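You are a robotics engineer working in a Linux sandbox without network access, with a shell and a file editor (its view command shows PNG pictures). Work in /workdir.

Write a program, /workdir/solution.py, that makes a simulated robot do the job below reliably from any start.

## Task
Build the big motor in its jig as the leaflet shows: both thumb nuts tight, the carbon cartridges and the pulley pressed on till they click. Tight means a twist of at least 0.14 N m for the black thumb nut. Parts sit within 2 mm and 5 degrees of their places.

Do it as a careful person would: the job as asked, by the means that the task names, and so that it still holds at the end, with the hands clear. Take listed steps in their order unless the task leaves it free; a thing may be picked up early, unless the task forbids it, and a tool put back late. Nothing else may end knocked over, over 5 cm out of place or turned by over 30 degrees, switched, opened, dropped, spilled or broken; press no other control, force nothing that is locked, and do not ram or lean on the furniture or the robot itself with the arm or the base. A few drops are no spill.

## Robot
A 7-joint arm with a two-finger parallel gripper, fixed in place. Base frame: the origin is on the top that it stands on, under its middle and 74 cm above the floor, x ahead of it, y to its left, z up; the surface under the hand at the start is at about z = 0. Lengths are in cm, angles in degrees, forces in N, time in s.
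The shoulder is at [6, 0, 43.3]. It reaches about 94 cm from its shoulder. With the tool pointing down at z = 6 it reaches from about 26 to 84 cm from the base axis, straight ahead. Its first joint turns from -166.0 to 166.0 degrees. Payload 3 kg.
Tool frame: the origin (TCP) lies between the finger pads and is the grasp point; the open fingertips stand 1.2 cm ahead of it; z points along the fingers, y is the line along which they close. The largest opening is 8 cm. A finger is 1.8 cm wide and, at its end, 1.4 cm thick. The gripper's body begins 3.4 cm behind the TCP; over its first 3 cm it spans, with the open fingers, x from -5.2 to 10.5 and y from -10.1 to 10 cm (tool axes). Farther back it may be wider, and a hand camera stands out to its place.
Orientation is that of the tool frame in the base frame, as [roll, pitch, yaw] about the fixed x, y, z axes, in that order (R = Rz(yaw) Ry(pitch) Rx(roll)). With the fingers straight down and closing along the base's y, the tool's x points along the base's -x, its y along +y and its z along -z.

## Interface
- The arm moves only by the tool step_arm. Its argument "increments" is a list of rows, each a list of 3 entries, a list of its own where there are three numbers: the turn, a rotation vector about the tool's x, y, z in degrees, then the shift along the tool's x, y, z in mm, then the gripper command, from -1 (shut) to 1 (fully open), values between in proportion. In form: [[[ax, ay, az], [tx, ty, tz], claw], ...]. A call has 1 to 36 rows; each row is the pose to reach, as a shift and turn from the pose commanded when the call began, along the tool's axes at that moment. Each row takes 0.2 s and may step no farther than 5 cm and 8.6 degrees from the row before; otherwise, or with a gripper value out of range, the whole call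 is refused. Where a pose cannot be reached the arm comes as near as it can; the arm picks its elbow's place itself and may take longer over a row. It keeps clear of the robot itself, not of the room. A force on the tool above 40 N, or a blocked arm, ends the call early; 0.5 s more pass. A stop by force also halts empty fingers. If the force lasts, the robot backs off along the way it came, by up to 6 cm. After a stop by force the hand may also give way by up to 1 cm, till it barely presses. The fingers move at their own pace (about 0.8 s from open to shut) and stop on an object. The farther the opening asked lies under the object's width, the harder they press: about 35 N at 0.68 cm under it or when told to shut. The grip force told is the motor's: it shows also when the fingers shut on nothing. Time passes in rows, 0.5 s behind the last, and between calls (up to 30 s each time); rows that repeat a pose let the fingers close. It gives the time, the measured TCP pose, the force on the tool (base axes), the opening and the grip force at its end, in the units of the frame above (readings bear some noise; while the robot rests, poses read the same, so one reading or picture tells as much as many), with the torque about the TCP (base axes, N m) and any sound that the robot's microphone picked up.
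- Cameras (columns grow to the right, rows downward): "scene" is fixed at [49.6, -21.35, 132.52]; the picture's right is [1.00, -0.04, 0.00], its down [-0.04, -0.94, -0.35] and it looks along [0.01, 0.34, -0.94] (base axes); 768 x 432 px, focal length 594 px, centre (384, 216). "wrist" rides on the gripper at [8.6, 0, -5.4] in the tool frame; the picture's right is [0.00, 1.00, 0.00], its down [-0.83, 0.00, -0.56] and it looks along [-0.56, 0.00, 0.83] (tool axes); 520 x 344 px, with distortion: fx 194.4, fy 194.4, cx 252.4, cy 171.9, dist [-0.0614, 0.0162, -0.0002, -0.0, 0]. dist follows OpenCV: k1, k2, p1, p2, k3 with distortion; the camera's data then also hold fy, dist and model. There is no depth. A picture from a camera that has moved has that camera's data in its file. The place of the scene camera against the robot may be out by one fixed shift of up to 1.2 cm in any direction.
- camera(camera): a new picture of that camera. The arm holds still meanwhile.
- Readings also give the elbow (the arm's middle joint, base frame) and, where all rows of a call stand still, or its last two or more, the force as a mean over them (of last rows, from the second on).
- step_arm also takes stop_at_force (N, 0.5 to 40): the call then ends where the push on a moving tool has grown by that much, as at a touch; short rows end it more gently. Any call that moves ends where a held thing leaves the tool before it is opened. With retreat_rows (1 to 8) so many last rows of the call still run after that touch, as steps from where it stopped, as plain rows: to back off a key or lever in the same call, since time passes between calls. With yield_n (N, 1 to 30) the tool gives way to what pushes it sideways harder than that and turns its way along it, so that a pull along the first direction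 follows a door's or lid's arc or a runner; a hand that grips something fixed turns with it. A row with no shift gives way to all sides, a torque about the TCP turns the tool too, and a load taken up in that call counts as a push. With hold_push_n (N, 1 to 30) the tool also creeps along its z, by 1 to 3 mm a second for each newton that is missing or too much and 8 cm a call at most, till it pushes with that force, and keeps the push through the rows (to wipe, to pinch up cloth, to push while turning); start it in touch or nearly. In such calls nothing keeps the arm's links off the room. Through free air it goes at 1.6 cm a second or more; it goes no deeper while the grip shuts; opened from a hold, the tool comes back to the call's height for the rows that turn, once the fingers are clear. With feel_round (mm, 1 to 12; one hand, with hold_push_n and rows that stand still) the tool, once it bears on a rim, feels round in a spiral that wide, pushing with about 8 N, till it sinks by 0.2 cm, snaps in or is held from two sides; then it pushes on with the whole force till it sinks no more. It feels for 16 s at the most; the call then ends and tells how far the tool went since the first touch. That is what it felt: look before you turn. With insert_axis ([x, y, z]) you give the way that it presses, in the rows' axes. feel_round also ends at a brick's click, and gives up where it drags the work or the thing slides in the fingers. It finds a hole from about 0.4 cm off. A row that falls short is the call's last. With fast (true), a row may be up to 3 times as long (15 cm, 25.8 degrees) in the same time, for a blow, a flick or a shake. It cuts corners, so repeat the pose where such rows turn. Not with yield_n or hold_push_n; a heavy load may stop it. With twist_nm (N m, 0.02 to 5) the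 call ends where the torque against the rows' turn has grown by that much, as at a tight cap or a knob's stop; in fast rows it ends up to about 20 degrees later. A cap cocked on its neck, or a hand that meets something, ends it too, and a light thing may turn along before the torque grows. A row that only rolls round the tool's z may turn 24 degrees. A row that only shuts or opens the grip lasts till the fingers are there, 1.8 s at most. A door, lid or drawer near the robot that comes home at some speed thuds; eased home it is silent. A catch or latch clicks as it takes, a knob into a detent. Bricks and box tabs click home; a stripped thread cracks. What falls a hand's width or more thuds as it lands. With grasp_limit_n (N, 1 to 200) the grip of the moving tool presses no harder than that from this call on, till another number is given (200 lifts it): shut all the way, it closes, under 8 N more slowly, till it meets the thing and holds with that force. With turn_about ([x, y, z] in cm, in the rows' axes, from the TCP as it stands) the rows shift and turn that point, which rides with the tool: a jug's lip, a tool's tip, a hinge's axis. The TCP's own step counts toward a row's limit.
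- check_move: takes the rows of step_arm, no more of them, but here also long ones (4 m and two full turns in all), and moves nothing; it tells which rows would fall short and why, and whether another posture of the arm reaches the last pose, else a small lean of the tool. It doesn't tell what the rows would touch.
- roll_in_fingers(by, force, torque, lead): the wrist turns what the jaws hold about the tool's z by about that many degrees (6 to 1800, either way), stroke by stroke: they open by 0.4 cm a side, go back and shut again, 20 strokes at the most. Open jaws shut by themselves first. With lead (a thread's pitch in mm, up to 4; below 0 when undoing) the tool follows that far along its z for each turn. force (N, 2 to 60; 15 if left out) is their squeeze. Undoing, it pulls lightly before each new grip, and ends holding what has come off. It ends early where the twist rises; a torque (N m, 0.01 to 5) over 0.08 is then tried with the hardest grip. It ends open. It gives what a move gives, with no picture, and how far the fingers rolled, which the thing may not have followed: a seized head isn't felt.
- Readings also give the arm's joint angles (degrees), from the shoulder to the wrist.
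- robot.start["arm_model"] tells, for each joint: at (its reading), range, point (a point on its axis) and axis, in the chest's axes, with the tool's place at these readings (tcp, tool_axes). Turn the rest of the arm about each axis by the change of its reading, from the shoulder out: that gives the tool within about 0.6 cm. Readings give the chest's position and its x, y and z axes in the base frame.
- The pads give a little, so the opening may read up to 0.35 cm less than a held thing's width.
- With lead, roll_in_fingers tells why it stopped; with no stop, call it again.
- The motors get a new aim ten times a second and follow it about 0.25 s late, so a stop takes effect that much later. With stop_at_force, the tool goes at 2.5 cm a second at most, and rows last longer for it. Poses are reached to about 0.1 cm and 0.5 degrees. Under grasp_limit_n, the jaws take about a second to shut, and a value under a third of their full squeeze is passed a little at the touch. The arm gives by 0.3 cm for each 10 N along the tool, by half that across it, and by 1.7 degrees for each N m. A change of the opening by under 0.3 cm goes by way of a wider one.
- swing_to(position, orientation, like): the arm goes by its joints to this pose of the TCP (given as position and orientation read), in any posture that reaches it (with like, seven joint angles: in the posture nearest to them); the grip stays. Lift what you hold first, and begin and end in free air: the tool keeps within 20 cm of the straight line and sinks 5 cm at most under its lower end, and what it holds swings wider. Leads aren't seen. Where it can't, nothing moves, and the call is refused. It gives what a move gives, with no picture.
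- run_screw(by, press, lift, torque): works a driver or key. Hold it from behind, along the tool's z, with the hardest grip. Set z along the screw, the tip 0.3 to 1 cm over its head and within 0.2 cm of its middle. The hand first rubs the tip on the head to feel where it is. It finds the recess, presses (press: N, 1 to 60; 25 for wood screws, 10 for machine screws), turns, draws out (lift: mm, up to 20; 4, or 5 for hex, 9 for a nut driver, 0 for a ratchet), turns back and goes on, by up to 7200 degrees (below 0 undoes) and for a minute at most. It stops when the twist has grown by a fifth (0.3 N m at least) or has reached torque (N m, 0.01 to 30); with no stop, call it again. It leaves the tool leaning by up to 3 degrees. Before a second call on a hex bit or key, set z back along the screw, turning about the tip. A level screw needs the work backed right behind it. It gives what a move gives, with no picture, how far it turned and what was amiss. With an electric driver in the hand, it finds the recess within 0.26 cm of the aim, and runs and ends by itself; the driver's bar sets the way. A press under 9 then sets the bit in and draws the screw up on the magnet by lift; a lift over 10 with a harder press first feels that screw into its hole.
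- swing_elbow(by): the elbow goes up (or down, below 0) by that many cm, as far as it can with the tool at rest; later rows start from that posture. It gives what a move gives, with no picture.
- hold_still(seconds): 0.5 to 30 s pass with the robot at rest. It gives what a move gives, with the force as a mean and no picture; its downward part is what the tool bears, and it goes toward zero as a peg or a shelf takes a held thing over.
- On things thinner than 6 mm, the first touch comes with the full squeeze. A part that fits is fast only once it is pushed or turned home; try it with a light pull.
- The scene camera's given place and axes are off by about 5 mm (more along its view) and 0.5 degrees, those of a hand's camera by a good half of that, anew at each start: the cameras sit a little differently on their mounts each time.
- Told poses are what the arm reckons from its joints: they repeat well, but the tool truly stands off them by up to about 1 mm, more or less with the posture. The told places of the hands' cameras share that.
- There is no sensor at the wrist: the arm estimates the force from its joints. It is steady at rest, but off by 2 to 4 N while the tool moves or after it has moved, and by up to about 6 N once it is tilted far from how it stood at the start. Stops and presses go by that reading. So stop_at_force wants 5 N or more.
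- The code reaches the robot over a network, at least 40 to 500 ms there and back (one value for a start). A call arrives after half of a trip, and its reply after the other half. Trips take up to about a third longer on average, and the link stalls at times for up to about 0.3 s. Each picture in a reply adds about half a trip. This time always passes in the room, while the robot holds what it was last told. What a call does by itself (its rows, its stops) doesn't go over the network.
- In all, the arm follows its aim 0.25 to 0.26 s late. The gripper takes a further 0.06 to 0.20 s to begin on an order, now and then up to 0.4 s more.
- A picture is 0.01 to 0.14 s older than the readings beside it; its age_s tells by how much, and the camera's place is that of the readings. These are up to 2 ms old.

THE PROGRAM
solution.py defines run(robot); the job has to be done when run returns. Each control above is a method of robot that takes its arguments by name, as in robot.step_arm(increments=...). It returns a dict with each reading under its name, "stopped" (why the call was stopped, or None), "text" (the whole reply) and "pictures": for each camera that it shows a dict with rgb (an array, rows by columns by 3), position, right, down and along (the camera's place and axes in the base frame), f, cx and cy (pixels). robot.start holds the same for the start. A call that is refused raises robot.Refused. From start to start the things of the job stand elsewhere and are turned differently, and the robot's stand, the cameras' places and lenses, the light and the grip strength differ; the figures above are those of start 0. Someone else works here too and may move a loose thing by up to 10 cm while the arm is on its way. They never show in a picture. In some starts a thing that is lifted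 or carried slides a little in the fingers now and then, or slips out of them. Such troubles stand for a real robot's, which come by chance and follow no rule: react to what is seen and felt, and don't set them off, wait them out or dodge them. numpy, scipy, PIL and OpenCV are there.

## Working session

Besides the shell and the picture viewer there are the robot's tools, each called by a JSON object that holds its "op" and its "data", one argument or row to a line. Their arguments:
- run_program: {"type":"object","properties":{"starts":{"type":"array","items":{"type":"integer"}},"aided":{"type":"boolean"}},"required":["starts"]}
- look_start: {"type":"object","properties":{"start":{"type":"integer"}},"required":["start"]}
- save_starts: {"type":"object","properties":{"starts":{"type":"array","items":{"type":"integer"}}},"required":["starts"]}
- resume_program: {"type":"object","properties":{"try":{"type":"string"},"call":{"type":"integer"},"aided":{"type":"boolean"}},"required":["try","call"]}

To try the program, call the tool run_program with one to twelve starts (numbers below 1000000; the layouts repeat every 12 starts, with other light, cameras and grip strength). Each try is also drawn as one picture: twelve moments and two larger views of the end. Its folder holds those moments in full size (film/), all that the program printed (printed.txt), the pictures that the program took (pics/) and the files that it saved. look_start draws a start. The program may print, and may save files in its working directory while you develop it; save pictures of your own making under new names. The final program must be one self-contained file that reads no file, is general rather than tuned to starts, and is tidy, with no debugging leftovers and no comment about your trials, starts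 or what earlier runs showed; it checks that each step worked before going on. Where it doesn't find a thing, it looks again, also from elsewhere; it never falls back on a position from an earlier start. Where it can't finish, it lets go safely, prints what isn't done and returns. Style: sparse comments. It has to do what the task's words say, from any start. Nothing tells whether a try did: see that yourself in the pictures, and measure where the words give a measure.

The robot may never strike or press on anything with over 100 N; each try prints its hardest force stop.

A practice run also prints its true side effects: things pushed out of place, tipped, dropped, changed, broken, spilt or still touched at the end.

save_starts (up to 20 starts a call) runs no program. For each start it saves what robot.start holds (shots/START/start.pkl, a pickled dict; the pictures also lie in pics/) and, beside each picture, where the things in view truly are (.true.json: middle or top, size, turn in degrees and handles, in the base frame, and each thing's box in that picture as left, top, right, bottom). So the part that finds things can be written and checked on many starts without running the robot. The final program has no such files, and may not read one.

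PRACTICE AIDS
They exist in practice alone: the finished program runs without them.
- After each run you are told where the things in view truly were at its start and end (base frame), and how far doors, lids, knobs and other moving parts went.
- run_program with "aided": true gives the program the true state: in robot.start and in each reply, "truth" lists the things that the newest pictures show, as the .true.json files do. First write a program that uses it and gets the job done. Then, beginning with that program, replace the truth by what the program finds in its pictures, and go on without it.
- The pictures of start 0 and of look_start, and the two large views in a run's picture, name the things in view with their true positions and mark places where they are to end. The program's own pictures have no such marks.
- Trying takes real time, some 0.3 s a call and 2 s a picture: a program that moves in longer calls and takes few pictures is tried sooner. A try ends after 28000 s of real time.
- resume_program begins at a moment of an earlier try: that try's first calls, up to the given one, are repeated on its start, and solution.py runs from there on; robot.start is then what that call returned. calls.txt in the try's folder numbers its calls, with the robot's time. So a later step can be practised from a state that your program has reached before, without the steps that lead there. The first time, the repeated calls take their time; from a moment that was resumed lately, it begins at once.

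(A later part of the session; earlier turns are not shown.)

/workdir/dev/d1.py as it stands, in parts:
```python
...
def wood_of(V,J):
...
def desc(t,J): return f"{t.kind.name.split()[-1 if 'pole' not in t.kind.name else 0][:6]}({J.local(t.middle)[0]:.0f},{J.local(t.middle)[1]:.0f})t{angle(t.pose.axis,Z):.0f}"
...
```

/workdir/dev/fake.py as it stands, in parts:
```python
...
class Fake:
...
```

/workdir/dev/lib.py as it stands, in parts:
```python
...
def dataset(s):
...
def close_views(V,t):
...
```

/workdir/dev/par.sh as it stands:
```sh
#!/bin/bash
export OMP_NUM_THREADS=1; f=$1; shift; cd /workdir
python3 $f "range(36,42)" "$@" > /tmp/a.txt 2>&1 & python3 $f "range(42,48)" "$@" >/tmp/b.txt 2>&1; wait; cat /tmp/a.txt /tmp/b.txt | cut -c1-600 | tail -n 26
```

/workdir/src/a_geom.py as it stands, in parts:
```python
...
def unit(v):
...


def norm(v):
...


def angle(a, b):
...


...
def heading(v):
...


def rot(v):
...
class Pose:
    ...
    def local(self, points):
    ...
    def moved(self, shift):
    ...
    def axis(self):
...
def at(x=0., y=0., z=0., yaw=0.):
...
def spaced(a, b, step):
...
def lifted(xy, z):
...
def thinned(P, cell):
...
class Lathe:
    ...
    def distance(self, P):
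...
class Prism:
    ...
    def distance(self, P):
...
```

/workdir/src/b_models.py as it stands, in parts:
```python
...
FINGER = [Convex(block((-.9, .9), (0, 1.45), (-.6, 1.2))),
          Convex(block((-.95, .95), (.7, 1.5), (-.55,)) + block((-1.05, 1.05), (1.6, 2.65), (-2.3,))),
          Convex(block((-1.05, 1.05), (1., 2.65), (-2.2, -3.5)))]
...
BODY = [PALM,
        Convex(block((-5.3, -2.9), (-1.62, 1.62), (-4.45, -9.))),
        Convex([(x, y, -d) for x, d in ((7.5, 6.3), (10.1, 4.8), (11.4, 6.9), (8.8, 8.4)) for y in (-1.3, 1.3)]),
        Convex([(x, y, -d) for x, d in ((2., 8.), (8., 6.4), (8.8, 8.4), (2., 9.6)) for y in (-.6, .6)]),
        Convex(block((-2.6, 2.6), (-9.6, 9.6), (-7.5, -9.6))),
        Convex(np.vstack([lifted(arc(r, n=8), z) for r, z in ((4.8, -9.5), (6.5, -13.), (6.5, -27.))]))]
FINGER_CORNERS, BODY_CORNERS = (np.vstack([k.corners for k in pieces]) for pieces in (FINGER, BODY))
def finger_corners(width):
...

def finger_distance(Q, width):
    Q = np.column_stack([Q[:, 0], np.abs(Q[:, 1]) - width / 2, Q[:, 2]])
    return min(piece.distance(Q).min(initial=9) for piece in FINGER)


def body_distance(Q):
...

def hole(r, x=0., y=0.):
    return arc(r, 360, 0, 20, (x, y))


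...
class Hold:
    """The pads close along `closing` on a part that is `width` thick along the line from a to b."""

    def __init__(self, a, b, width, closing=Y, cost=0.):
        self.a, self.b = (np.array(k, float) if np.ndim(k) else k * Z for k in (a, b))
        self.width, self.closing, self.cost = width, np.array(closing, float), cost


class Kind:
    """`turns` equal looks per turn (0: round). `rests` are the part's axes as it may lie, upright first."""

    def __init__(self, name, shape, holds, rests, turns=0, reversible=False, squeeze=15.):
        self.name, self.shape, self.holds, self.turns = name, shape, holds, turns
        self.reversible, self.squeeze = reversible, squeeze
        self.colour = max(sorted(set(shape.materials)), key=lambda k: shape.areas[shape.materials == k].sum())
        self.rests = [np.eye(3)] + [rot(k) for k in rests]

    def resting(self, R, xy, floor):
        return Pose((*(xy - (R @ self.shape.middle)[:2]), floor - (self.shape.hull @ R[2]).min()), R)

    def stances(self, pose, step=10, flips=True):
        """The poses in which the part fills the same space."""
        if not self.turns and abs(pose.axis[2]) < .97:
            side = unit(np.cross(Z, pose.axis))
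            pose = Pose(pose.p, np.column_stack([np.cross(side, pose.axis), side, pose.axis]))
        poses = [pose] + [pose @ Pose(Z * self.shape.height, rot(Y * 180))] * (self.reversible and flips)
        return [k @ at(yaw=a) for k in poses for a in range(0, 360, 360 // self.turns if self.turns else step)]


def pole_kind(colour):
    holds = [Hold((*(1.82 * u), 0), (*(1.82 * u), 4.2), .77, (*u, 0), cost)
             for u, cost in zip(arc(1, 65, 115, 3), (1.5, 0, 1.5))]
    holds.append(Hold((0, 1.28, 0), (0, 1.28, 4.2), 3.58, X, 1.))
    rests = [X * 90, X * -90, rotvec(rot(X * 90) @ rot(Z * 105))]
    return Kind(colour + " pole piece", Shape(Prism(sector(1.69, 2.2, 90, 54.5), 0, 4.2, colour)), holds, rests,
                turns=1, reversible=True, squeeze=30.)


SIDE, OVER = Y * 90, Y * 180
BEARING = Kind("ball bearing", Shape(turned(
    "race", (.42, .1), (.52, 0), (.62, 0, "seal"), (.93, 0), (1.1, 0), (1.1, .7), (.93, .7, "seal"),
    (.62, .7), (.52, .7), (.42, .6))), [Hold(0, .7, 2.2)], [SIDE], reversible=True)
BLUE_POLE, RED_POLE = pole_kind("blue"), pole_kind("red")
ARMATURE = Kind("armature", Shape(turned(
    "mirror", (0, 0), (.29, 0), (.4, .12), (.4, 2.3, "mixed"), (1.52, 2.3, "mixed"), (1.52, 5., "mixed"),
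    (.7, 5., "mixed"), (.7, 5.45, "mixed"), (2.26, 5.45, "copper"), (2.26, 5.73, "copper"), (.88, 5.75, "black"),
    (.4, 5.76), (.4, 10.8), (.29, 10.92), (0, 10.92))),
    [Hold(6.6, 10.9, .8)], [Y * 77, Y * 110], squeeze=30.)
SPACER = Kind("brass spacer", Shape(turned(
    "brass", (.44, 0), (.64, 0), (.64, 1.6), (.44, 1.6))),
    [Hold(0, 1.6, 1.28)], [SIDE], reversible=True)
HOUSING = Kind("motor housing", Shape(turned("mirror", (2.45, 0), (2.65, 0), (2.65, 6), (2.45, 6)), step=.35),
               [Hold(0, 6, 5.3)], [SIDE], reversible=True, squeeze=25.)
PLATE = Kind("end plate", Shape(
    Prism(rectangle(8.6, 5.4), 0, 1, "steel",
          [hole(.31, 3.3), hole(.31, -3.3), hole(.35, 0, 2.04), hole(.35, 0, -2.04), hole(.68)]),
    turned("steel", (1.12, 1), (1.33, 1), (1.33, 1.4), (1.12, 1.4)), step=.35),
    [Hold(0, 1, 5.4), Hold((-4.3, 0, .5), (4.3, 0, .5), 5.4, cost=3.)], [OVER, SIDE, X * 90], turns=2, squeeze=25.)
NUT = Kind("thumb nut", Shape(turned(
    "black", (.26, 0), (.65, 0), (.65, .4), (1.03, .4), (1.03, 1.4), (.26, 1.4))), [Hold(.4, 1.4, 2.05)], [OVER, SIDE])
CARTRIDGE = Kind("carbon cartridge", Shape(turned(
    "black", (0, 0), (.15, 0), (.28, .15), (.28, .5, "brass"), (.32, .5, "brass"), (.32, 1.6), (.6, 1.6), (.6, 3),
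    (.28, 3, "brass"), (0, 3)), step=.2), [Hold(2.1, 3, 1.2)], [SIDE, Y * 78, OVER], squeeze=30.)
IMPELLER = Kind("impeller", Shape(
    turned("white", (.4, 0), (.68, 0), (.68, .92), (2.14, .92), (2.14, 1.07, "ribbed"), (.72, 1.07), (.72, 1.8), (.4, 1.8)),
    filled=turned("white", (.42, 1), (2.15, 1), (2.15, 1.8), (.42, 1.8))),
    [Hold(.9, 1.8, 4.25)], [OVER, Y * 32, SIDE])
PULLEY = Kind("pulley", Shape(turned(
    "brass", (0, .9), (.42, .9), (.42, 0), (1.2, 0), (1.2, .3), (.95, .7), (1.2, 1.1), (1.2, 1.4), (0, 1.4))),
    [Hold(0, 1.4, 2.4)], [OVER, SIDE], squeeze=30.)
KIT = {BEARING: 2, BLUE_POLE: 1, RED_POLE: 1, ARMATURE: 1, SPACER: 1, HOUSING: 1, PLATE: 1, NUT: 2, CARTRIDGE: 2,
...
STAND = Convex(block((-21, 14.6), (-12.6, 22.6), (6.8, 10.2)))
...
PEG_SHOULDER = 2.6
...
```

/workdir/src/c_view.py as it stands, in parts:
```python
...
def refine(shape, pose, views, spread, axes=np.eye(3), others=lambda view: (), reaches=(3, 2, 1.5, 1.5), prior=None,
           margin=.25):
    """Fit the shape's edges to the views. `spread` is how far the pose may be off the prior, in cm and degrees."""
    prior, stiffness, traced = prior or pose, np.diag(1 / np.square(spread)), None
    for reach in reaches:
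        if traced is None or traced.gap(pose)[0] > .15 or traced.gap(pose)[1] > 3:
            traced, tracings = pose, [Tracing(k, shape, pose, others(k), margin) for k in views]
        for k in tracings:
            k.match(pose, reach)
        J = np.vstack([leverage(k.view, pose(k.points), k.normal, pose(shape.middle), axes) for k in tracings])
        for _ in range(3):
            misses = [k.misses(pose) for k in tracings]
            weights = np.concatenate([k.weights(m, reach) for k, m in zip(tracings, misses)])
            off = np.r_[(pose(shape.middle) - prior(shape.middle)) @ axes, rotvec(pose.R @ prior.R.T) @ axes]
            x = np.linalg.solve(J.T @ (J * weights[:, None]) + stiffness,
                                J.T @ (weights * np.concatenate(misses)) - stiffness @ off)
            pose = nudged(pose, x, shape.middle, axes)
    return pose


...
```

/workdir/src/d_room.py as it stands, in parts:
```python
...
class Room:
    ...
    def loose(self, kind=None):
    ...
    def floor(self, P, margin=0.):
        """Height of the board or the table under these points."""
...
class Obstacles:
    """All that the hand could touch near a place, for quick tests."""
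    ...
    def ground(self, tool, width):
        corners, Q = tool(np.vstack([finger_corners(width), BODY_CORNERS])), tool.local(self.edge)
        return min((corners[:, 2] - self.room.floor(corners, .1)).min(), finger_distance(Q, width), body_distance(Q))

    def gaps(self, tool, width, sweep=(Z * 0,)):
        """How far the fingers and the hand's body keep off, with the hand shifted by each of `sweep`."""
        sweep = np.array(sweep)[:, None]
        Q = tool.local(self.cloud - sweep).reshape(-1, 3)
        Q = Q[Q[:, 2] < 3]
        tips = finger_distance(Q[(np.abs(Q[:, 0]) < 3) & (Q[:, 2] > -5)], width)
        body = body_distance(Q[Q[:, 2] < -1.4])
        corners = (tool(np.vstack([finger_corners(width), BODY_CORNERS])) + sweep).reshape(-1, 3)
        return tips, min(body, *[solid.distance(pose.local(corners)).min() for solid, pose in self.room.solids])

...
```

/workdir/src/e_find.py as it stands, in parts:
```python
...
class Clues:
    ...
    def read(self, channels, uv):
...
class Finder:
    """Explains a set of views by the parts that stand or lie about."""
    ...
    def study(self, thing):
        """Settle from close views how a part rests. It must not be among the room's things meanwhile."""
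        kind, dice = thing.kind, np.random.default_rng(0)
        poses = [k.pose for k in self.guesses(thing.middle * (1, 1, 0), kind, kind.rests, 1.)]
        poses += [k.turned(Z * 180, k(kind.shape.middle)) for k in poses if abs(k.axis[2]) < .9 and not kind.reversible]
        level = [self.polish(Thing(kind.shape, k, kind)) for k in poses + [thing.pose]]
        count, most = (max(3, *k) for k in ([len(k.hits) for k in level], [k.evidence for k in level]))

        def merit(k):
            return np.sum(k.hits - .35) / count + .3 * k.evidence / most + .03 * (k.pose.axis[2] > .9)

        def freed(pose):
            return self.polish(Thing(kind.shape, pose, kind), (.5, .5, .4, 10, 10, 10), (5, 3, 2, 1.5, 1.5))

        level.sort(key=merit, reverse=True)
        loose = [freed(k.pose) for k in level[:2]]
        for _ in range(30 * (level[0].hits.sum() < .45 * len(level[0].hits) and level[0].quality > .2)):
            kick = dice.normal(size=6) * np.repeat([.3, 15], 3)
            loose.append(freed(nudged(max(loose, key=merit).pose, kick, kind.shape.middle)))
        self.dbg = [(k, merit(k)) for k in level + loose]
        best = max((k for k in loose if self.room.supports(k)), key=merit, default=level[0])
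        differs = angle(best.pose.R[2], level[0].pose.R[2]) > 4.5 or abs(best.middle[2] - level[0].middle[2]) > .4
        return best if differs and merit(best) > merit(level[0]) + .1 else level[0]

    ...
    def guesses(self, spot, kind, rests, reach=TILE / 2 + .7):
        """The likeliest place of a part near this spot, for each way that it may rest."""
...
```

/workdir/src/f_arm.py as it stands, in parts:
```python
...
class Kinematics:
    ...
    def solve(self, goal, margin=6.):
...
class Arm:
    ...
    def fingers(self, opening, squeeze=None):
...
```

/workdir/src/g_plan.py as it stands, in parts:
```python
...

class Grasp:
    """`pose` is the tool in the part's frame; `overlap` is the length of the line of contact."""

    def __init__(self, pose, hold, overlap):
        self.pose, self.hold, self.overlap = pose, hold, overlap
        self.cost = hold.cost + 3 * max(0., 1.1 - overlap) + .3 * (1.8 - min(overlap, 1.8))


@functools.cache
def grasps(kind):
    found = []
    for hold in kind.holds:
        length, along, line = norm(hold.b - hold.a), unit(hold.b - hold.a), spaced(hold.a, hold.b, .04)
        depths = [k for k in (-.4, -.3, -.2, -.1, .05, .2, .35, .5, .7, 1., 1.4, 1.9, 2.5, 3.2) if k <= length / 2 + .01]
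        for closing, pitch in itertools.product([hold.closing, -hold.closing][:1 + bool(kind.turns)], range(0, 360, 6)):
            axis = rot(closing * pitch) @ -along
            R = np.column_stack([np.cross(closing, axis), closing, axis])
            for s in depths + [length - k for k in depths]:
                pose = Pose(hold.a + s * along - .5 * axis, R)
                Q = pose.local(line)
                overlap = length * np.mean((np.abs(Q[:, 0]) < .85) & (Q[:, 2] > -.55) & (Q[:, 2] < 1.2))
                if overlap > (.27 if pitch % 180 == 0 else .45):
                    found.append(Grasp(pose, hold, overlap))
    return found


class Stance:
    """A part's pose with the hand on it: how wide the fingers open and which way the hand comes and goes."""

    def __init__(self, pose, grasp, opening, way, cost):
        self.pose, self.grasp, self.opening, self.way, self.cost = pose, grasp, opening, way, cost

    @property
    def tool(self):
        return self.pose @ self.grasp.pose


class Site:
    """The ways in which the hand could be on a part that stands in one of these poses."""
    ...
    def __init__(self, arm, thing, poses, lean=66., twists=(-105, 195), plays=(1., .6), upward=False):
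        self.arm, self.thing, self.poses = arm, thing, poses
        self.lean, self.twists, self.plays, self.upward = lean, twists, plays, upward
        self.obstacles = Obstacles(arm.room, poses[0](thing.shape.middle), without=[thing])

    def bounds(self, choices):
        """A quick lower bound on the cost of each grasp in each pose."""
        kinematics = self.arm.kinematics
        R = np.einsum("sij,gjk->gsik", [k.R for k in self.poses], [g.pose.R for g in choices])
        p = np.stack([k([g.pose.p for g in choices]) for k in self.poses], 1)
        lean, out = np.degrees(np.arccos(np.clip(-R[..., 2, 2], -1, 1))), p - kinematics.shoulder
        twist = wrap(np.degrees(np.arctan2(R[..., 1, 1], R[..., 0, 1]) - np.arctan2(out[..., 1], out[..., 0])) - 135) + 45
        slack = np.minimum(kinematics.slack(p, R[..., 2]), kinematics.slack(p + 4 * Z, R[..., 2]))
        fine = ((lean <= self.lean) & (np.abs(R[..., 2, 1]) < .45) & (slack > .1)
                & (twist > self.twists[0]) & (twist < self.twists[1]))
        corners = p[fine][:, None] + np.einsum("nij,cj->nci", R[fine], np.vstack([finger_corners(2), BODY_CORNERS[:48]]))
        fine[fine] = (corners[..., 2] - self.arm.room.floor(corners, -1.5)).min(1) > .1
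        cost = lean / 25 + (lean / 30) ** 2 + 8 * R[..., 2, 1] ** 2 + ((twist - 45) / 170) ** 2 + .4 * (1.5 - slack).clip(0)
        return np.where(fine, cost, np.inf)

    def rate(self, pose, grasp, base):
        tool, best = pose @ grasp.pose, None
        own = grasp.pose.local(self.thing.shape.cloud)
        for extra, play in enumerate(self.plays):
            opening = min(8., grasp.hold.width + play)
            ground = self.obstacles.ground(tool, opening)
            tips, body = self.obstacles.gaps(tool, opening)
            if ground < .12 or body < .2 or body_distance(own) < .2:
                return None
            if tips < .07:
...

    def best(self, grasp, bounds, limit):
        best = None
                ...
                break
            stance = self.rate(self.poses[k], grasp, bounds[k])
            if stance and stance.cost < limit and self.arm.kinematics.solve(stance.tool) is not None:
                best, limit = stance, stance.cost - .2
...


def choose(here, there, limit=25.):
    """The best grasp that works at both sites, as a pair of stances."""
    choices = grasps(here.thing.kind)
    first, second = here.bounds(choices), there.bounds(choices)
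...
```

```bash
cd /workdir; python3 - <<'E'
def sub(f,a,b):
    s=open(f).read(); assert a in s,(f,a); open(f,'w').write(s.replace(a,b,1))
f='src/g_plan.py'
s=open(f).read()
a=s.index('    def rate('); b=s.index('    def best(')
s=s[:a]+'''    def ways(self, pose, tool):
        """The directions in which the part can leave, each with its cost."""
        ways = [(Z, 0.)]
        if not self.upward and tool.axis[2] > -.97:
            ways += [(-tool.axis, .3), (unit(unit(tool.axis * (-1, -1, 0)) + .1 * Z), 2.)]
        P = pose(self.thing.shape.hull)
        swept = [(P + (self.SWEEP * way)[:, None]).reshape(-1, 3) for way, _ in ways]
        return [k for k, P in zip(ways, swept) if STAND.distance(P).min() > .15]

    def rate(self, pose, grasp, base):
        tool, best = pose @ grasp.pose, None
        own = grasp.pose.local(self.thing.shape.cloud)
        if body_distance(own) < .2 or self.obstacles.gaps(tool, grasp.hold.width)[0] < .07:
            return None
        for extra, play in enumerate(self.plays):
            opening = min(8., grasp.hold.width + play)
            ground = self.obstacles.ground(tool, opening)
            tips, body = self.obstacles.gaps(tool, opening)
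            if ground < .12 or body < .2:
                return None
            if tips < .07:
                continue
            for way, toll in self.ways(pose, tool):
                Q = (own - (self.SWEEP * way @ tool.R)[:, None]).reshape(-1, 3)
                swept = self.obstacles.gaps(tool, opening, self.SWEEP * way)
                near, bulk = min(tips, swept[0]), min(body, swept[1], body_distance(Q))
                cost = (base + .5 * extra + toll + 4 * max(0., .5 - near) + 2.5 * max(0., 1 - bulk)
                        + 4 * max(0., .25 - ground))
                if near > .07 and bulk > .2 and finger_distance(Q, opening) > .1 and (not best or cost < best.cost):
                    best = Stance(pose, grasp, opening, way, cost)
            if best and best.cost < base + .5:
                break
        return best

'''+s[b:]
s=s.replace('''

def choose(''','''
    def stance(self, grasp, limit=25.):
        return self.best(grasp, self.bounds([grasp])[0], limit)


def choose(''')
s+='''

def price(plan):
    return plan[0].grasp.cost + plan[0].cost + plan[1].cost


def free_spots(arm, thing, count=3):
    """Level places with room round them and in easy reach, the best first."""
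    room, radius = arm.room, thing.shape.radius
    P = room.jig(lifted(np.mgrid[-30:31:1.5, -18:19:1.5].reshape(2, -1).T, 0))
    P = P[room.floor(P, radius + 1.5) == room.floor(P, -radius - .7)]
    cloud = thinned(Obstacles(room, room.jig.p, 60, [thing]).cloud, 1.)
    clear = np.array([(np.hypot(*(cloud - p)[:, :2].T) - .3 * cloud[:, 2].clip(0, 12)).min() for p in P]) - radius
    reach = np.abs(np.hypot(*(P - arm.kinematics.shoulder)[:, :2].T) - 48)
    merit = clear.clip(None, 7) - .3 * (reach - 7).clip(0) - .03 * np.hypot(*(P - thing.middle)[:, :2].T)
    spots = []
    for p in P[np.argsort(-merit)][clear[np.argsort(-merit)] > 1]:
        if len(spots) < count and all(norm(p - k) > 8 for k in spots):
            spots.append(p)
    return spots


def stages(arm, thing, rest):
    """Sites at which the part could be put down in this rest. A squat part may be let go a little askew."""
    kind, spots = thing.kind, free_spots(arm, thing)
    for tilts in [(0,), (10, -10), (18, -18)][:3 if kind.squat else 1]:
        for spot in spots:
            turns = [rot(Z * yaw) @ rot(Y * tilt) @ rest for tilt in tilts for yaw in range(0, 360, 15)]
            yield Site(arm, thing, [kind.resting(R, spot[:2], arm.room.floor(spot)) for R in turns], plays=(1.2,))
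'''
open(f,'w').write(s)
f='src/b_models.py'
sub(f,'''    """`turns` equal looks per turn (0: round). `rests` are the part's axes as it may lie, upright first."""

    def __init__(self, name, shape, holds, rests, turns=0, reversible=False, squeeze=15.):''','''    """`turns` equal looks per turn (0: round). `rests` are the ways it may lie, `stands` those it can be put down in."""

    def __init__(self, name, shape, holds, rests, turns=0, reversible=False, squeeze=15., stands=(UPRIGHT,)):''')
sub(f,'''        self.rests = [np.eye(3)] + [rot(k) for k in rests]
''','''        self.rests, self.stands = [rot(k) for k in (UPRIGHT, *rests)], [rot(k) for k in stands]
        self.squat = shape.height < 1.2 * shape.radius
''')
sub(f,'SIDE, OVER = Y * 90, Y * 180\n','')
sub(f,'def hole(','UPRIGHT, SIDE, OVER = Y * 0, Y * 90, Y * 180\n\n\ndef hole(')
sub(f,'[Y * 77, Y * 110], squeeze=30.)','[Y * 77, Y * 110], squeeze=30., stands=[Y * 77])')
sub(f,'[OVER, SIDE, X * 90], turns=2, squeeze=25.)','[OVER, SIDE, X * 90], turns=2,\n    squeeze=25., stands=[UPRIGHT, SIDE])')
sub(f,'(.26, 1.4))), [Hold(.4, 1.4, 2.05)], [OVER, SIDE])','(.26, 1.4))),\n    [Hold(.4, 1.4, 2.05)], [OVER, SIDE], stands=[UPRIGHT, SIDE])')
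sub(f,'[SIDE, Y * 78, OVER], squeeze=30.)','[SIDE, Y * 78, OVER], squeeze=30., stands=[Y * 78])')
sub(f,'[OVER, Y * 32, SIDE])','[OVER, Y * 32, SIDE], stands=[UPRIGHT, SIDE])')
sub(f,'[OVER, SIDE], squeeze=30.)','[OVER, SIDE], squeeze=30., stands=[UPRIGHT, SIDE])')
sub('src/e_find.py','        self.dbg = [(k, merit(k)) for k in level + loose]\n','        self.dbg = [(k, merit(k)) for k in level + loose]  #dev\n')
E
cat > dev/p2.py <<'E'
exec(open('/workdir/dev/d1.py').read().split("if __name__")[0])
from fake import Fake
SEATS=[(BEARING,at(z=3.1),20),(BLUE_POLE,at(z=2.8,yaw=180),15),(RED_POLE,at(z=2.8),15),(ARMATURE,at(z=2.05),55),(SPACER,at(z=7.8),35),(HOUSING,at(z=3.1),30),(PLATE,at(z=8.4),30),(BEARING,at(z=9.4),25),
 (NUT,at(-3.3,0,9.9),60),(NUT,at(3.3,0,9.9),60),(CARTRIDGE,at(0,2.04,7.8),55),(CARTRIDGE,at(0,-2.04,7.8),55),(IMPELLER,at(z=10.1),35),(PULLEY,at(z=11.9),35)]
f=lambda k:f"l{angle(k.tool.axis,-Z)*np.sign(k.tool.R[2,0]):.0f}c{k.cost:.1f}"+('' if k.way[2]>.99 else f'w{k.way[2]:.1f}')
def chain(arm,t,goal,lean):
    kind=t.kind; out=[]; t0=time.time(); odd=False
    for n in range(4):
        here=Site(arm,t,kind.stances(t.pose))
        r=choose(here,Site(arm,t,kind.stances(goal,flips=False),lean,plays=(.7,),upward=True))
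        if r: out.append(f"ov{r[0].grasp.overlap:.1f} {f(r[0])}>{f(r[1])}"); break
        r=next((p for rest in kind.stands for site in stages(arm,t,rest) for p in [choose(here,site)] if p),None)
        if not r: out.append('NONE'); odd=True; break
        out.append(f"ov{r[0].grasp.overlap:.1f} {f(r[0])}>{f(r[1])} t{angle(r[1].pose.axis,Z):.0f}"); odd=True
        R=min([rot(Z*heading(r[1].pose.R[:,1])-Z*90)@k for k in kind.stands],key=lambda R:angle(R[:,2],r[1].pose.axis)) if not kind.turns else r[1].pose.R
        m=r[1].pose(kind.shape.middle); t.pose=kind.resting(R,m[:2],arm.room.floor(m))
    return ' ; '.join(out)+f' {time.time()-t0:.0f}s', odd or price(r)>7.5 or time.time()-t0>4
if __name__=='__main__':
  for s in eval(sys.argv[1]):
    V,room=dataset(s); arm=Arm(Fake(s%12),room); room.wood=wood_of([v for v in V if v.tag=='over'],room.jig); res=[]
    for t in list(room.parts):
        if angle(t.pose.axis,Z)>3:
            W=close_views(V,t)[:2]; room.parts.remove(t); F=Finder(room,W); room.parts.append(F.study(max(F.guesses(t.middle*(1,1,0),t.kind,t.kind.rests,1.),key=lambda k:k.evidence)))
        else: t.pose.p[2]+=(PEG_SHOULDER+room.jig.p[2] if t.kind is BEARING else room.floor(t.middle,.3))-t.pose(t.shape.hull)[:,2].min()
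    for kind,seat,lean in SEATS:
        t=room.loose(kind)[0]; goal=room.jig@seat; d=desc(t,room.jig)
        txt,odd=chain(arm,t,goal,lean)
        if odd: res.append(d+' '+txt)
        t.pose=goal.moved(-Z*{HOUSING:.7,NUT:.5}.get(kind,0)); t.fitted=True
    print(s,' | '.join(res),flush=True)
E
dev/par.sh dev/p2.py
```

```text
36 bearin(13,-4)t0 ov0.5 l0c0.0>l0c0.2 t0 ; ov0.5 l0c0.2>l0c0.2 t0 ; ov0.5 l0c0.2>l0c0.2 t0 ; ov0.5 l0c0.2>l0c0.2 t0 5s | nut(22,-10)t90 NONE 17s
37 blue(-36,2)t0 ov2.2 l48c9.9w0.1>l48c4.5 t0 ; ov1.2 l0c0.4>l0c0.5 7s | red(1,-14)t90 NONE 3s | bearin(12,-5)t0 ov0.5 l0c0.0>l0c0.2 t0 ; ov0.5 l0c0.2>l0c0.2 t0 ; ov0.5 l0c0.2>l0c0.2 t0 ; ov0.5 l0c0.2>l0c0.2 t0 5s
38 bearin(12,-5)t0 ov0.5 l0c0.0>l0c0.2 t0 ; ov0.5 l0c0.2>l0c0.2 t0 ; ov0.5 l0c0.2>l0c0.2 t0 ; ov0.5 l0c0.2>l0c0.2 t0 4s
39 spacer(-28,-10)t0 ov0.6 l54c8.5w0.6>l54c5.7 t0 ; ov0.8 l0c0.0>l0c2.0 6s | bearin(12,-5)t0 ov0.5 l0c0.0>l0c0.2 t0 ; ov0.5 l0c0.2>l0c0.2 t0 ; ov0.5 l0c0.2>l0c0.2 t0 ; ov0.5 l0c0.2>l0c0.2 t0 5s
40 bearin(13,-4)t0 ov0.5 l0c0.0>l0c0.2 t0 ; ov0.5 l0c0.2>l0c0.2 t0 ; ov0.5 l0c0.2>l0c0.2 t0 ; ov0.5 l0c0.2>l0c0.2 t0 4s | nut(27,-12)t180 ov0.8 l48c5.4>l-32c2.7 t100 ; ov1.0 l-0c0.0>l-0c0.0 t90 ; ov1.0 l-0c0.0>l-0c0.0 t90 ; ov1.0 l-0c0.0>l-0c0.0 t90 9s
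41 plate(22,5)t0 NONE 108s | bearin(12,-5)t0 ov0.5 l0c0.0>l0c0.2 t0 ; ov0.5 l0c0.2>l0c0.2 t0 ; ov0.5 l0c0.2>l0c0.2 t0 ; ov0.5 l0c0.2>l0c0.2 t0 4s
42 blue(-29,-14)t91 NONE 4s | housin(6,-14)t90 ov2.0 l48c5.2>l-42c3.6 t0 ; ov0.5 l0c0.0>l0c1.9 4s | bearin(12,-5)t0 ov0.5 l0c0.0>l0c0.2 t0 ; ov0.5 l0c0.2>l0c0.2 t0 ; ov0.5 l0c0.2>l0c0.2 t0 ; ov0.5 l0c0.2>l0c0.2 t0 4s
43 bearin(12,-5)t0 ov0.5 l0c0.0>l0c0.2 t0 ; ov0.5 l0c0.2>l0c0.2 t0 ; ov0.5 l0c0.2>l0c0.2 t0 ; ov0.5 l0c0.2>l0c0.2 t0 4s
44 red(-15,-9)t90 NONE 4s | bearin(12,-5)t0 ov0.5 l0c0.0>l0c0.2 t0 ; ov0.5 l0c0.2>l0c0.2 t0 ; ov0.5 l0c0.2>l0c0.2 t0 ; ov0.5 l0c0.2>l0c0.2 t0 5s | impell(-1,8)t0 ov0.9 l0c2.6>l0c0.8 6s
45 red(-28,-1)t0 ov1.8 l18c1.5>l18c1.1 t0 ; ov1.2 l0c0.3>l0c0.6 2s | bearin(13,-4)t0 ov0.5 l0c0.0>l0c0.2 t0 ; ov0.5 l0c0.2>l0c0.2 t0 ; ov0.5 l0c0.2>l0c0.2 t0 ; ov0.5 l0c0.2>l0c0.2 t0 4s | impell(1,-8)t0 ov0.9 l-12c1.6>l-12c1.4 6s
46 bearin(13,-4)t0 ov0.5 l0c0.0>l0c0.2 t0 ; ov0.5 l0c0.2>l0c0.2 t0 ; ov0.5 l0c0.2>l0c0.2 t0 ; ov0.5 l0c0.2>l0c0.2 t0 4s | impell(0,6)t0 ov0.8 l12c2.5>l12c1.1 5s
47 bearin(13,-4)t0 ov0.5 l0c0.0>l0c0.2 t0 ; ov0.5 l0c0.2>l0c0.2 t0 ; ov0.5 l0c0.2>l0c0.2 t0 ; ov0.5 l0c0.2>l0c0.2 t0 4s
```

```bash
cd /workdir; python3 - <<'E'
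def sub(f,a,b):
    s=open(f).read(); assert a in s,(f,a); open(f,'w').write(s.replace(a,b,1))
f='src/g_plan.py'
s=open(f).read()
a=s.index('class Grasp:'); b=s.index('class Stance:')
s=s[:a]+'''class Grasp:
    """`pose` is the tool in the part's frame; `overlap` is the length of the line of contact."""

    def __init__(self, pose, hold, overlap, cost=0.):
        self.pose, self.hold, self.overlap = pose, hold, overlap
        self.cost = cost + hold.cost + 3 * max(0., 1.1 - overlap) + .3 * (1.8 - min(overlap, 1.8))


@functools.cache
def grasps(kind):
    """Grips along each hold at every pitch: through the pad's middle, or biting only so far past the line."""
    found = []
    for hold in kind.holds:
        length, along, line = norm(hold.b - hold.a), unit(hold.b - hold.a), spaced(hold.a, hold.b, .04)
        depths = [k for k in (-.4, -.3, -.2, -.1, .05, .2, .35, .5, .7, 1., 1.4, 1.9, 2.5, 3.2) if k <= length / 2 + .01]
        for closing, pitch in itertools.product([hold.closing, -hold.closing][:1 + bool(kind.turns)], range(0, 360, 6)):
            axis = rot(closing * pitch) @ -along
            R = np.column_stack([np.cross(closing, axis), closing, axis])
            across = unit(axis - (axis @ along) * along)
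            full = .7 * (axis @ across) + .9 * abs(R[:, 0] @ across)
            for bite in [full] + [k for k in hold.bites if k < full and axis @ across > .5]:
                for s in depths + [length - k for k in depths] if bite == full else np.arange(-.4, length + .5, .3):
                    pose = Pose(hold.a + s * along - .5 * axis - (full - bite) * across, R)
                    Q = pose.local(line)
                    overlap = length * np.mean((np.abs(Q[:, 0]) < .85) & (Q[:, 2] > -.55) & (Q[:, 2] < 1.2))
                    if overlap > (.27 if pitch % 180 == 0 else .45):
                        found.append(Grasp(pose, hold, overlap, 2 * (full - bite)))
    return found


'''+s[b:]
s=s.replace('''.min(1) > .1
''','''.min(1) > .02
''')
s=s.replace('if ground < .12 or body < .2:','if ground < .02 or body < .2:')
a=s.index('def choose('); b=s.index('def price(')
s=s[:a]+'''def choose(here, there, limit=25., patience=1200):
    """The best grasp that works at both sites, as a pair of stances."""
    choices, first = here.choices
    if not choices:
        return None
    second, best = there.bounds(choices), None
    least, patience = np.array([g.cost for g in choices]) + first.min(1) + second.min(1), patience + len(here.rated)
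    for k in np.argsort(least):
        if least[k] >= limit or len(here.rated) + len(there.rated) > patience:
            break
        grasp = choices[k]
        begin = here.best(grasp, first[k], limit - grasp.cost - second[k].min())
        end = begin and there.best(grasp, second[k], limit - grasp.cost - begin.cost)
        if end:
            best, limit = (begin, end), .85 * (grasp.cost + begin.cost + end.cost) - .2
    return best


'''+s[b:]
s=s.replace('''            stance = self.rate(self.poses[k], grasp, bounds[k])
''','''            if (grasp, k) not in self.rated:
                self.rated[grasp, k] = self.rate(self.poses[k], grasp, bounds[k])
            stance = self.rated[grasp, k]
''')
s=s.replace('''without=[thing])

    def bounds(''','''without=[thing])
        self.rated = {}

    @functools.cached_property
    def choices(self):
        """The grasps that aren't ruled out at once, with their bounds."""
        choices = grasps(self.thing.kind)
        bounds = np.vstack([self.bounds(choices[k:k + 1000]) for k in range(0, len(choices), 1000)])
        keep = np.flatnonzero(np.isfinite(bounds).any(1))
        return [choices[k] for k in keep], bounds[keep]

    def bounds(''')
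open(f,'w').write(s)
sub('src/d_room.py','''        corners, Q = tool(np.vstack([finger_corners(width), BODY_CORNERS])), tool.local(self.edge)
        return min((corners[:, 2] - self.room.floor(corners, .1)).min(), finger_distance(Q, width), body_distance(Q))
''','''        """How far the hand keeps off the table and the board; its body needs a little more than the fingers."""
        tips, body, Q = tool(finger_corners(width)), tool(BODY_CORNERS), tool.local(self.edge)
        tips, body = ((P[:, 2] - self.room.floor(P, .1)).min() for P in (tips, body))
        return min(tips, finger_distance(Q, width) - .1, body - .15, body_distance(Q) - .2)
''')
f='src/b_models.py'
sub(f,'''    def __init__(self, a, b, width, closing=Y, cost=0.):''','''    def __init__(self, a, b, width, closing=Y, cost=0., bites=(.85, .45)):''')
sub(f,'''self.width, self.closing, self.cost = width, np.array(closing, float), cost
''','''self.width, self.closing, self.cost, self.bites = width, np.array(closing, float), cost, bites


def by_faces(radius, height):
    return Hold((-radius, 0, height / 2), (radius, 0, height / 2), height, Z, 2., (.85,))
''')
sub(f,'.77, (*u, 0), cost)','.77, (*u, 0), cost, ())')
sub(f,'''    holds.append(Hold((0, 1.28, 0), (0, 1.28, 4.2), 3.58, X, 1.))
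''','''    holds += [Hold((0, 1.28, 0), (0, 1.28, 4.2), 3.58, X, 1., (.8, .5, .26)),
              Hold((-.9, 1.9, 2.1), (.9, 1.9, 2.1), 4.2, Z, 2., (.75,))]
''')
sub(f,'[Hold(0, .7, 2.2)]','[Hold(0, .7, 2.2), by_faces(1., .7)]')
sub(f,'[Hold(.4, 1.4, 2.05)]','[Hold(.4, 1.4, 2.05), by_faces(.65, 1.4)]')
sub(f,'[Hold(0, 1.4, 2.4)]','[Hold(0, 1.4, 2.4), by_faces(1.1, 1.4)]')
sub(f,'[Hold(0, 6, 5.3)]','[Hold(0, 6, 5.3, bites=())]')
sub(f,'[Hold(0, 1, 5.4), Hold((-4.3, 0, .5), (4.3, 0, .5), 5.4, cost=3.)]','[Hold(0, 1, 5.4, bites=()), Hold((-4.3, 0, .5), (4.3, 0, .5), 5.4, cost=3., bites=(.35,))]')
sub('dev/p2.py','(BEARING,at(z=9.4),25)','(BEARING,at(z=9.6),25)')
sub('dev/p2.py','''f"ov{r[0].grasp.overlap:.1f} {f(r[0])}>{f(r[1])} t''','''f"w{r[0].grasp.hold.width} ov{r[0].grasp.overlap:.1f} {f(r[0])}>{f(r[1])} t''')
sub('dev/p2.py','range(4)','range(3)')
E
dev/par.sh dev/p2.py
```

```text
36 spacer(-20,-8)t0 w1.28 ov1.2 l6c0.5>l6c0.3 t0 ; ov0.8 l0c0.0>l0c2.0 5s | housin(-24,14)t0 w5.3 ov1.8 l0c0.0>l0c0.0 t0 ; w5.3 ov1.8 l0c0.0>l0c0.0 t0 ; w5.3 ov1.8 l0c0.0>l0c0.0 t0 7s | bearin(13,-4)t0 w2.2 ov0.6 l0c0.0>l0c0.6 t0 ; ov0.4 l0c0.0>l0c1.6 5s | nut(22,-10)t90 w1.4 ov1.3 l-0c0.9>l-0c0.3 t90 ; ov1.0 l42c4.2>l-48c5.4 2s
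37 blue(-36,2)t0 w3.58 ov2.2 l48c9.9w0.1>l48c4.5 t0 ; ov1.2 l0c0.4>l0c0.5 1s | red(1,-14)t90 w3.58 ov0.6 l-30c4.5>l60c7.3 t0 ; ov1.2 l0c0.1>l0c0.8 1s | housin(-12,-12)t0 w5.3 ov1.8 l0c0.0>l0c0.0 t0 ; w5.3 ov1.8 l0c0.0>l0c0.0 t0 ; w5.3 ov1.8 l0c0.0>l0c0.0 t0 7s | bearin(12,-5)t0 w2.2 ov0.6 l0c0.0>l0c0.6 t0 ; ov0.4 l0c0.0>l0c1.6 5s
38 spacer(-0,-12)t0 ov0.8 l0c0.3>l0c2.0 4s | housin(-21,-4)t0 w5.3 ov1.8 l12c0.7>l12c0.6 t0 ; w5.3 ov1.8 l0c0.0>l0c0.0 t0 ; w5.3 ov1.8 l0c0.0>l0c0.0 t0 6s | bearin(12,-5)t0 w2.2 ov0.6 l0c0.0>l0c0.6 t0 ; ov0.4 l0c0.0>l0c1.5 5s
39 spacer(-28,-10)t0 w1.28 ov0.6 l54c8.9w0.6>l54c5.5 t0 ; ov0.8 l0c0.0>l0c2.0 5s | housin(-10,14)t0 w5.3 ov1.8 l0c0.0>l0c0.0 t0 ; w5.3 ov1.8 l0c0.0>l0c0.0 t0 ; w5.3 ov1.8 l0c0.0>l0c0.0 t0 6s | bearin(12,-5)t0 w2.2 ov0.6 l0c0.0>l0c0.6 t0 ; ov0.4 l0c0.0>l0c1.5 5s
40 housin(-18,-12)t0 w5.3 ov1.8 l0c0.3>l0c0.3 t0 ; w5.3 ov1.8 l0c0.0>l0c0.0 t0 ; w5.3 ov1.8 l0c0.0>l0c0.0 t0 6s | bearin(13,-4)t0 w2.2 ov0.6 l0c0.0>l0c0.6 t0 ; ov0.4 l0c0.0>l0c1.5 4s | nut(27,-12)t180 w2.05 ov0.8 l48c5.8>l-32c2.8 t100 ; ov1.0 l42c3.9>l-48c5.4 1s
41 housin(-29,12)t0 w5.3 ov1.8 l0c0.0>l0c0.0 t0 ; w5.3 ov1.8 l0c0.0>l0c0.0 t0 ; w5.3 ov1.8 l0c0.0>l0c0.0 t0 6s | bearin(12,-5)t0 w2.2 ov0.6 l0c0.0>l0c0.6 t0 ; ov0.4 l0c0.0>l0c1.6 4s
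42 blue(-29,-14)t91 NONE 0s | housin(6,-14)t90 w5.3 ov2.0 l48c5.2>l-42c3.6 t0 ; w5.3 ov1.8 l0c0.0>l0c0.0 t0 ; w5.3 ov1.8 l0c0.0>l0c0.0 t0 5s | bearin(12,-5)t0 w2.2 ov0.6 l0c0.0>l0c0.6 t0 ; ov0.4 l0c0.0>l0c1.6 5s
43 housin(-4,14)t0 w5.3 ov1.8 l0c0.0>l0c0.0 t0 ; w5.3 ov1.8 l0c0.0>l0c0.0 t0 ; w5.3 ov1.8 l0c0.0>l0c0.0 t0 7s | bearin(12,-5)t0 w2.2 ov0.6 l0c0.0>l0c0.6 t0 ; ov0.4 l0c0.0>l0c1.6 5s
44 red(-15,-9)t90 NONE 0s | housin(-19,11)t0 w5.3 ov1.8 l0c0.0>l0c0.0 t0 ; w5.3 ov1.8 l0c0.0>l0c0.0 t0 ; w5.3 ov1.8 l0c0.0>l0c0.0 t0 7s | bearin(12,-5)t0 w2.2 ov0.6 l0c0.0>l0c0.6 t0 ; ov0.4 l0c0.0>l0c1.6 5s
45 red(-28,-1)t0 w3.58 ov1.8 l18c1.5>l18c1.1 t0 ; ov1.2 l0c0.3>l0c0.6 1s | housin(-1,12)t0 w5.3 ov1.8 l0c0.0>l0c0.0 t0 ; w5.3 ov1.8 l0c0.0>l0c0.0 t0 ; w5.3 ov1.8 l0c0.0>l0c0.0 t0 7s | bearin(13,-4)t0 w2.2 ov0.6 l0c0.0>l0c0.6 t0 ; ov0.4 l0c0.0>l0c1.6 4s
46 housin(3,17)t0 w5.3 ov1.8 l0c0.0>l0c0.0 t0 ; w5.3 ov1.8 l0c0.0>l0c0.0 t0 ; w5.3 ov1.8 l0c0.0>l0c0.0 t0 6s | bearin(13,-4)t0 w2.2 ov0.6 l0c0.0>l0c0.6 t0 ; ov0.4 l0c0.0>l0c1.6 5s | impell(0,6)t0 w4.25 ov0.8 l12c2.5>l12c0.6 t0 ; ov0.9 l0c0.0>l0c0.8 5s
47 spacer(-32,10)t0 w1.28 ov1.4 l0c1.2>l0c0.2 t0 ; ov0.8 l0c0.0>l0c2.0 5s | housin(-24,7)t0 w5.3 ov1.8 l0c0.0>l0c0.0 t0 ; w5.3 ov1.8 l0c0.0>l0c0.0 t0 ; w5.3 ov1.8 l0c0.0>l0c0.0 t0 6s | bearin(13,-4)t0 w2.2 ov0.6 l0c0.0>l0c0.6 t0 ; ov0.4 l0c0.0>l0c1.5 4s
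```

```bash
cd /workdir; python3 - <<'E'
def sub(f,a,b):
    s=open(f).read(); assert a in s,(f,a); open(f,'w').write(s.replace(a,b,1))
f='src/a_geom.py'
s=open(f).read(); s=s[:s.index('def finger_distance')]+'''def finger_distances(Q, width):
    Q = np.stack([Q[..., 0], np.abs(Q[..., 1]) - width / 2, Q[..., 2]], -1)
    return np.min([piece.distance(Q) for piece in FINGER], 0)


def body_distances(Q):
    return np.min([piece.distance(Q) for piece in BODY], 0)


def finger_distance(Q, width):
    return finger_distances(Q[(np.abs(Q[:, 0]) < 3) & (np.abs(Q[:, 2] + 1) < 4)], width).min(initial=2.)


def body_distance(Q):
    return body_distances(Q[Q[:, 2] < -1.4]).min(initial=2.)
'''
open(f,'w').write(s)
sub('src/d_room.py','''        Q = Q[Q[:, 2] < 3]
        tips = finger_distance(Q[(np.abs(Q[:, 0]) < 3) & (Q[:, 2] > -5)], width)
        body = body_distance(Q[Q[:, 2] < -1.4])
''','''        tips, body = finger_distance(Q, width), body_distance(Q)
''')
f='src/g_plan.py'
s=open(f).read()
a=s.index('    def best('); b=s.index('    def stance(')
s=s[:a]+'''    def blame(self, tool, width):
        """Remember the points nearest to the hand, which are likely to be in the way of other grasps too."""
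        Q = tool.local(self.obstacles.cloud)
        for distances in (finger_distances(Q, width), finger_distances(Q, width + self.plays[-1]), body_distances(Q)):
            if distances.min(initial=1) < .8:
                self.culprits[distances.argmin()] = [k.local(self.obstacles.cloud[distances.argmin()]) for k in self.poses]

    def raised(self, grasp, bounds):
        """The bounds, with what the remembered points add to them."""
        rows = np.flatnonzero(np.isfinite(bounds))
        if not self.culprits or not len(rows):
            return bounds
        Q, bounds = grasp.pose.local(np.array(list(self.culprits.values()))[:, rows]), bounds.copy()
        shut, *tips = (finger_distances(Q, grasp.hold.width + play).min(0) for play in (0, *self.plays))
        tips, body = np.max(tips, 0), body_distances(Q).min(0)
        bounds[rows] += np.where((np.minimum(shut, tips) < .07) | (body < .2), np.inf,
                                 4 * (.5 - tips).clip(0) + 2.5 * (1 - body).clip(0))
        return bounds

    def best(self, grasp, bases, limit):
        best, bounds = None, self.raised(grasp, np.where(bases < limit, bases, np.inf))
        while bounds.min() < limit:
            k = bounds.argmin()
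            if (grasp, k) not in self.rated:
                self.rated[grasp, k] = self.rate(self.poses[k], grasp, bases[k])
            stance, bound, bounds[k] = self.rated[grasp, k], bounds[k], np.inf
            if stance and stance.cost < limit and self.arm.kinematics.solve(stance.tool) is not None:
                best, limit = stance, stance.cost - .2
            if not stance or stance.cost > bound + .3:
                self.blame(self.poses[k] @ grasp.pose, grasp.hold.width)
                bounds = self.raised(grasp, np.where(bounds < limit, bases, np.inf))
        return best

'''+s[b:]
s=s.replace('self.rated = {}','self.rated, self.culprits = {}, {}')
s=s.replace('''        own = grasp.pose.local(self.thing.shape.cloud)
        if body_distance(own) < .2 or self''','''        own = grasp.pose.local(self.thing.shape.cloud)
        if self''')
s=s.replace('''        grasp = choices[k]
        begin = here.best(grasp, first[k], limit - grasp.cost - second[k].min())
''','''        grasp = choices[k]
        ending = there.raised(grasp, second[k]).min()
        if grasp.cost + first[k].min() + ending >= limit or body_distance(grasp.pose.local(here.thing.shape.cloud)) < .2:
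            continue
        begin = here.best(grasp, first[k], limit - grasp.cost - ending)
''')
open(f,'w').write(s)
sub('src/b_models.py','turns=1, reversible=True, squeeze=30.)','turns=1, reversible=True, squeeze=30., stands=[UPRIGHT, X * -90, X * 90])')
sub('dev/p2.py',"if not kind.turns else r[1].pose.R","if kind.squat else r[1].pose.R")
E
dev/par.sh dev/p2.py
```

```text
36 spacer(-20,-8)t0 w1.28 ov1.2 l6c0.5>l6c0.3 t0 ; ov0.8 l0c0.0>l0c2.0 5s | housin(-24,14)t0 w5.3 ov1.8 l0c0.0>l0c0.0 t0 ; w5.3 ov1.8 l0c0.0>l0c0.0 t0 ; w5.3 ov1.8 l0c0.0>l0c0.0 t0 7s | bearin(13,-4)t0 w2.2 ov0.6 l0c0.0>l0c0.6 t0 ; ov0.4 l0c0.0>l0c1.6 5s | nut(22,-10)t90 w1.4 ov1.3 l-0c0.9>l-0c0.3 t90 ; ov1.0 l42c4.2>l-48c5.4 2s
37 blue(-36,2)t0 w3.58 ov2.2 l48c9.9w0.1>l48c4.5 t0 ; ov1.2 l0c0.4>l0c0.5 1s | red(1,-14)t90 w3.58 ov0.6 l-30c4.5>l60c7.3 t0 ; ov1.2 l0c0.1>l0c0.8 1s | housin(-12,-12)t0 w5.3 ov1.8 l0c0.0>l0c0.0 t0 ; w5.3 ov1.8 l0c0.0>l0c0.0 t0 ; w5.3 ov1.8 l0c0.0>l0c0.0 t0 7s | bearin(12,-5)t0 w2.2 ov0.6 l0c0.0>l0c0.6 t0 ; ov0.4 l0c0.0>l0c1.6 5s
38 spacer(-0,-12)t0 ov0.8 l0c0.3>l0c2.0 4s | housin(-21,-4)t0 w5.3 ov1.8 l12c0.7>l12c0.6 t0 ; w5.3 ov1.8 l0c0.0>l0c0.0 t0 ; w5.3 ov1.8 l0c0.0>l0c0.0 t0 5s | bearin(12,-5)t0 w2.2 ov0.6 l0c0.0>l0c0.6 t0 ; ov0.4 l0c0.0>l0c1.5 4s
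39 spacer(-28,-10)t0 w1.28 ov0.6 l54c8.9w0.6>l54c5.5 t0 ; ov0.8 l0c0.0>l0c2.0 4s | housin(-10,14)t0 w5.3 ov1.8 l0c0.0>l0c0.0 t0 ; w5.3 ov1.8 l0c0.0>l0c0.0 t0 ; w5.3 ov1.8 l0c0.0>l0c0.0 t0 6s | bearin(12,-5)t0 w2.2 ov0.6 l0c0.0>l0c0.6 t0 ; ov0.4 l0c0.0>l0c1.5 5s
40 housin(-18,-12)t0 w5.3 ov1.8 l0c0.3>l0c0.3 t0 ; w5.3 ov1.8 l0c0.0>l0c0.0 t0 ; w5.3 ov1.8 l0c0.0>l0c0.0 t0 6s | bearin(13,-4)t0 w2.2 ov0.6 l0c0.0>l0c0.6 t0 ; ov0.4 l0c0.0>l0c1.5 4s | nut(27,-12)t180 w2.05 ov0.8 l48c5.8>l-32c2.8 t100 ; ov1.0 l42c3.9>l-48c5.4 1s
41 housin(-29,12)t0 w5.3 ov1.8 l0c0.0>l0c0.0 t0 ; w5.3 ov1.8 l0c0.0>l0c0.0 t0 ; w5.3 ov1.8 l0c0.0>l0c0.0 t0 6s | bearin(12,-5)t0 w2.2 ov0.6 l0c0.0>l0c0.6 t0 ; ov0.4 l0c0.0>l0c1.6 4s
42 blue(-29,-14)t91 NONE 0s | housin(6,-14)t90 w5.3 ov2.0 l48c5.2>l-42c3.6 t0 ; w5.3 ov1.8 l0c0.0>l0c0.0 t0 ; w5.3 ov1.8 l0c0.0>l0c0.0 t0 5s | bearin(12,-5)t0 w2.2 ov0.6 l0c0.0>l0c0.6 t0 ; ov0.4 l0c0.0>l0c1.6 5s
43 housin(-4,14)t0 w5.3 ov1.8 l0c0.0>l0c0.0 t0 ; w5.3 ov1.8 l0c0.0>l0c0.0 t0 ; w5.3 ov1.8 l0c0.0>l0c0.0 t0 6s | bearin(12,-5)t0 w2.2 ov0.6 l0c0.0>l0c0.6 t0 ; ov0.4 l0c0.0>l0c1.6 5s
44 red(-15,-9)t90 NONE 0s | housin(-19,11)t0 w5.3 ov1.8 l0c0.0>l0c0.0 t0 ; w5.3 ov1.8 l0c0.0>l0c0.0 t0 ; w5.3 ov1.8 l0c0.0>l0c0.0 t0 7s | bearin(12,-5)t0 w2.2 ov0.6 l0c0.0>l0c0.6 t0 ; ov0.4 l0c0.0>l0c1.6 5s
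45 red(-28,-1)t0 w3.58 ov1.8 l18c1.5>l18c1.1 t0 ; ov1.2 l0c0.3>l0c0.6 1s | housin(-1,12)t0 w5.3 ov1.8 l0c0.0>l0c0.0 t0 ; w5.3 ov1.8 l0c0.0>l0c0.0 t0 ; w5.3 ov1.8 l0c0.0>l0c0.0 t0 6s | bearin(13,-4)t0 w2.2 ov0.6 l0c0.0>l0c0.6 t0 ; ov0.4 l0c0.0>l0c1.6 4s
46 housin(3,17)t0 w5.3 ov1.8 l0c0.0>l0c0.0 t0 ; w5.3 ov1.8 l0c0.0>l0c0.0 t0 ; w5.3 ov1.8 l0c0.0>l0c0.0 t0 6s | bearin(13,-4)t0 w2.2 ov0.6 l0c0.0>l0c0.6 t0 ; ov0.4 l0c0.0>l0c1.6 4s | impell(0,6)t0 w4.25 ov0.8 l12c2.5>l12c0.6 t0 ; ov0.9 l0c0.0>l0c0.8 4s
47 spacer(-32,10)t0 w1.28 ov1.4 l0c1.2>l0c0.2 t0 ; ov0.8 l0c0.0>l0c2.0 5s | housin(-24,7)t0 w5.3 ov1.8 l0c0.0>l0c0.0 t0 ; w5.3 ov1.8 l0c0.0>l0c0.0 t0 ; w5.3 ov1.8 l0c0.0>l0c0.0 t0 6s | bearin(13,-4)t0 w2.2 ov0.6 l0c0.0>l0c0.6 t0 ; ov0.4 l0c0.0>l0c1.5 4sTraceback (most recent call last):
  File "<stdin>", line 4, in <module>
ValueError: substring not found
```

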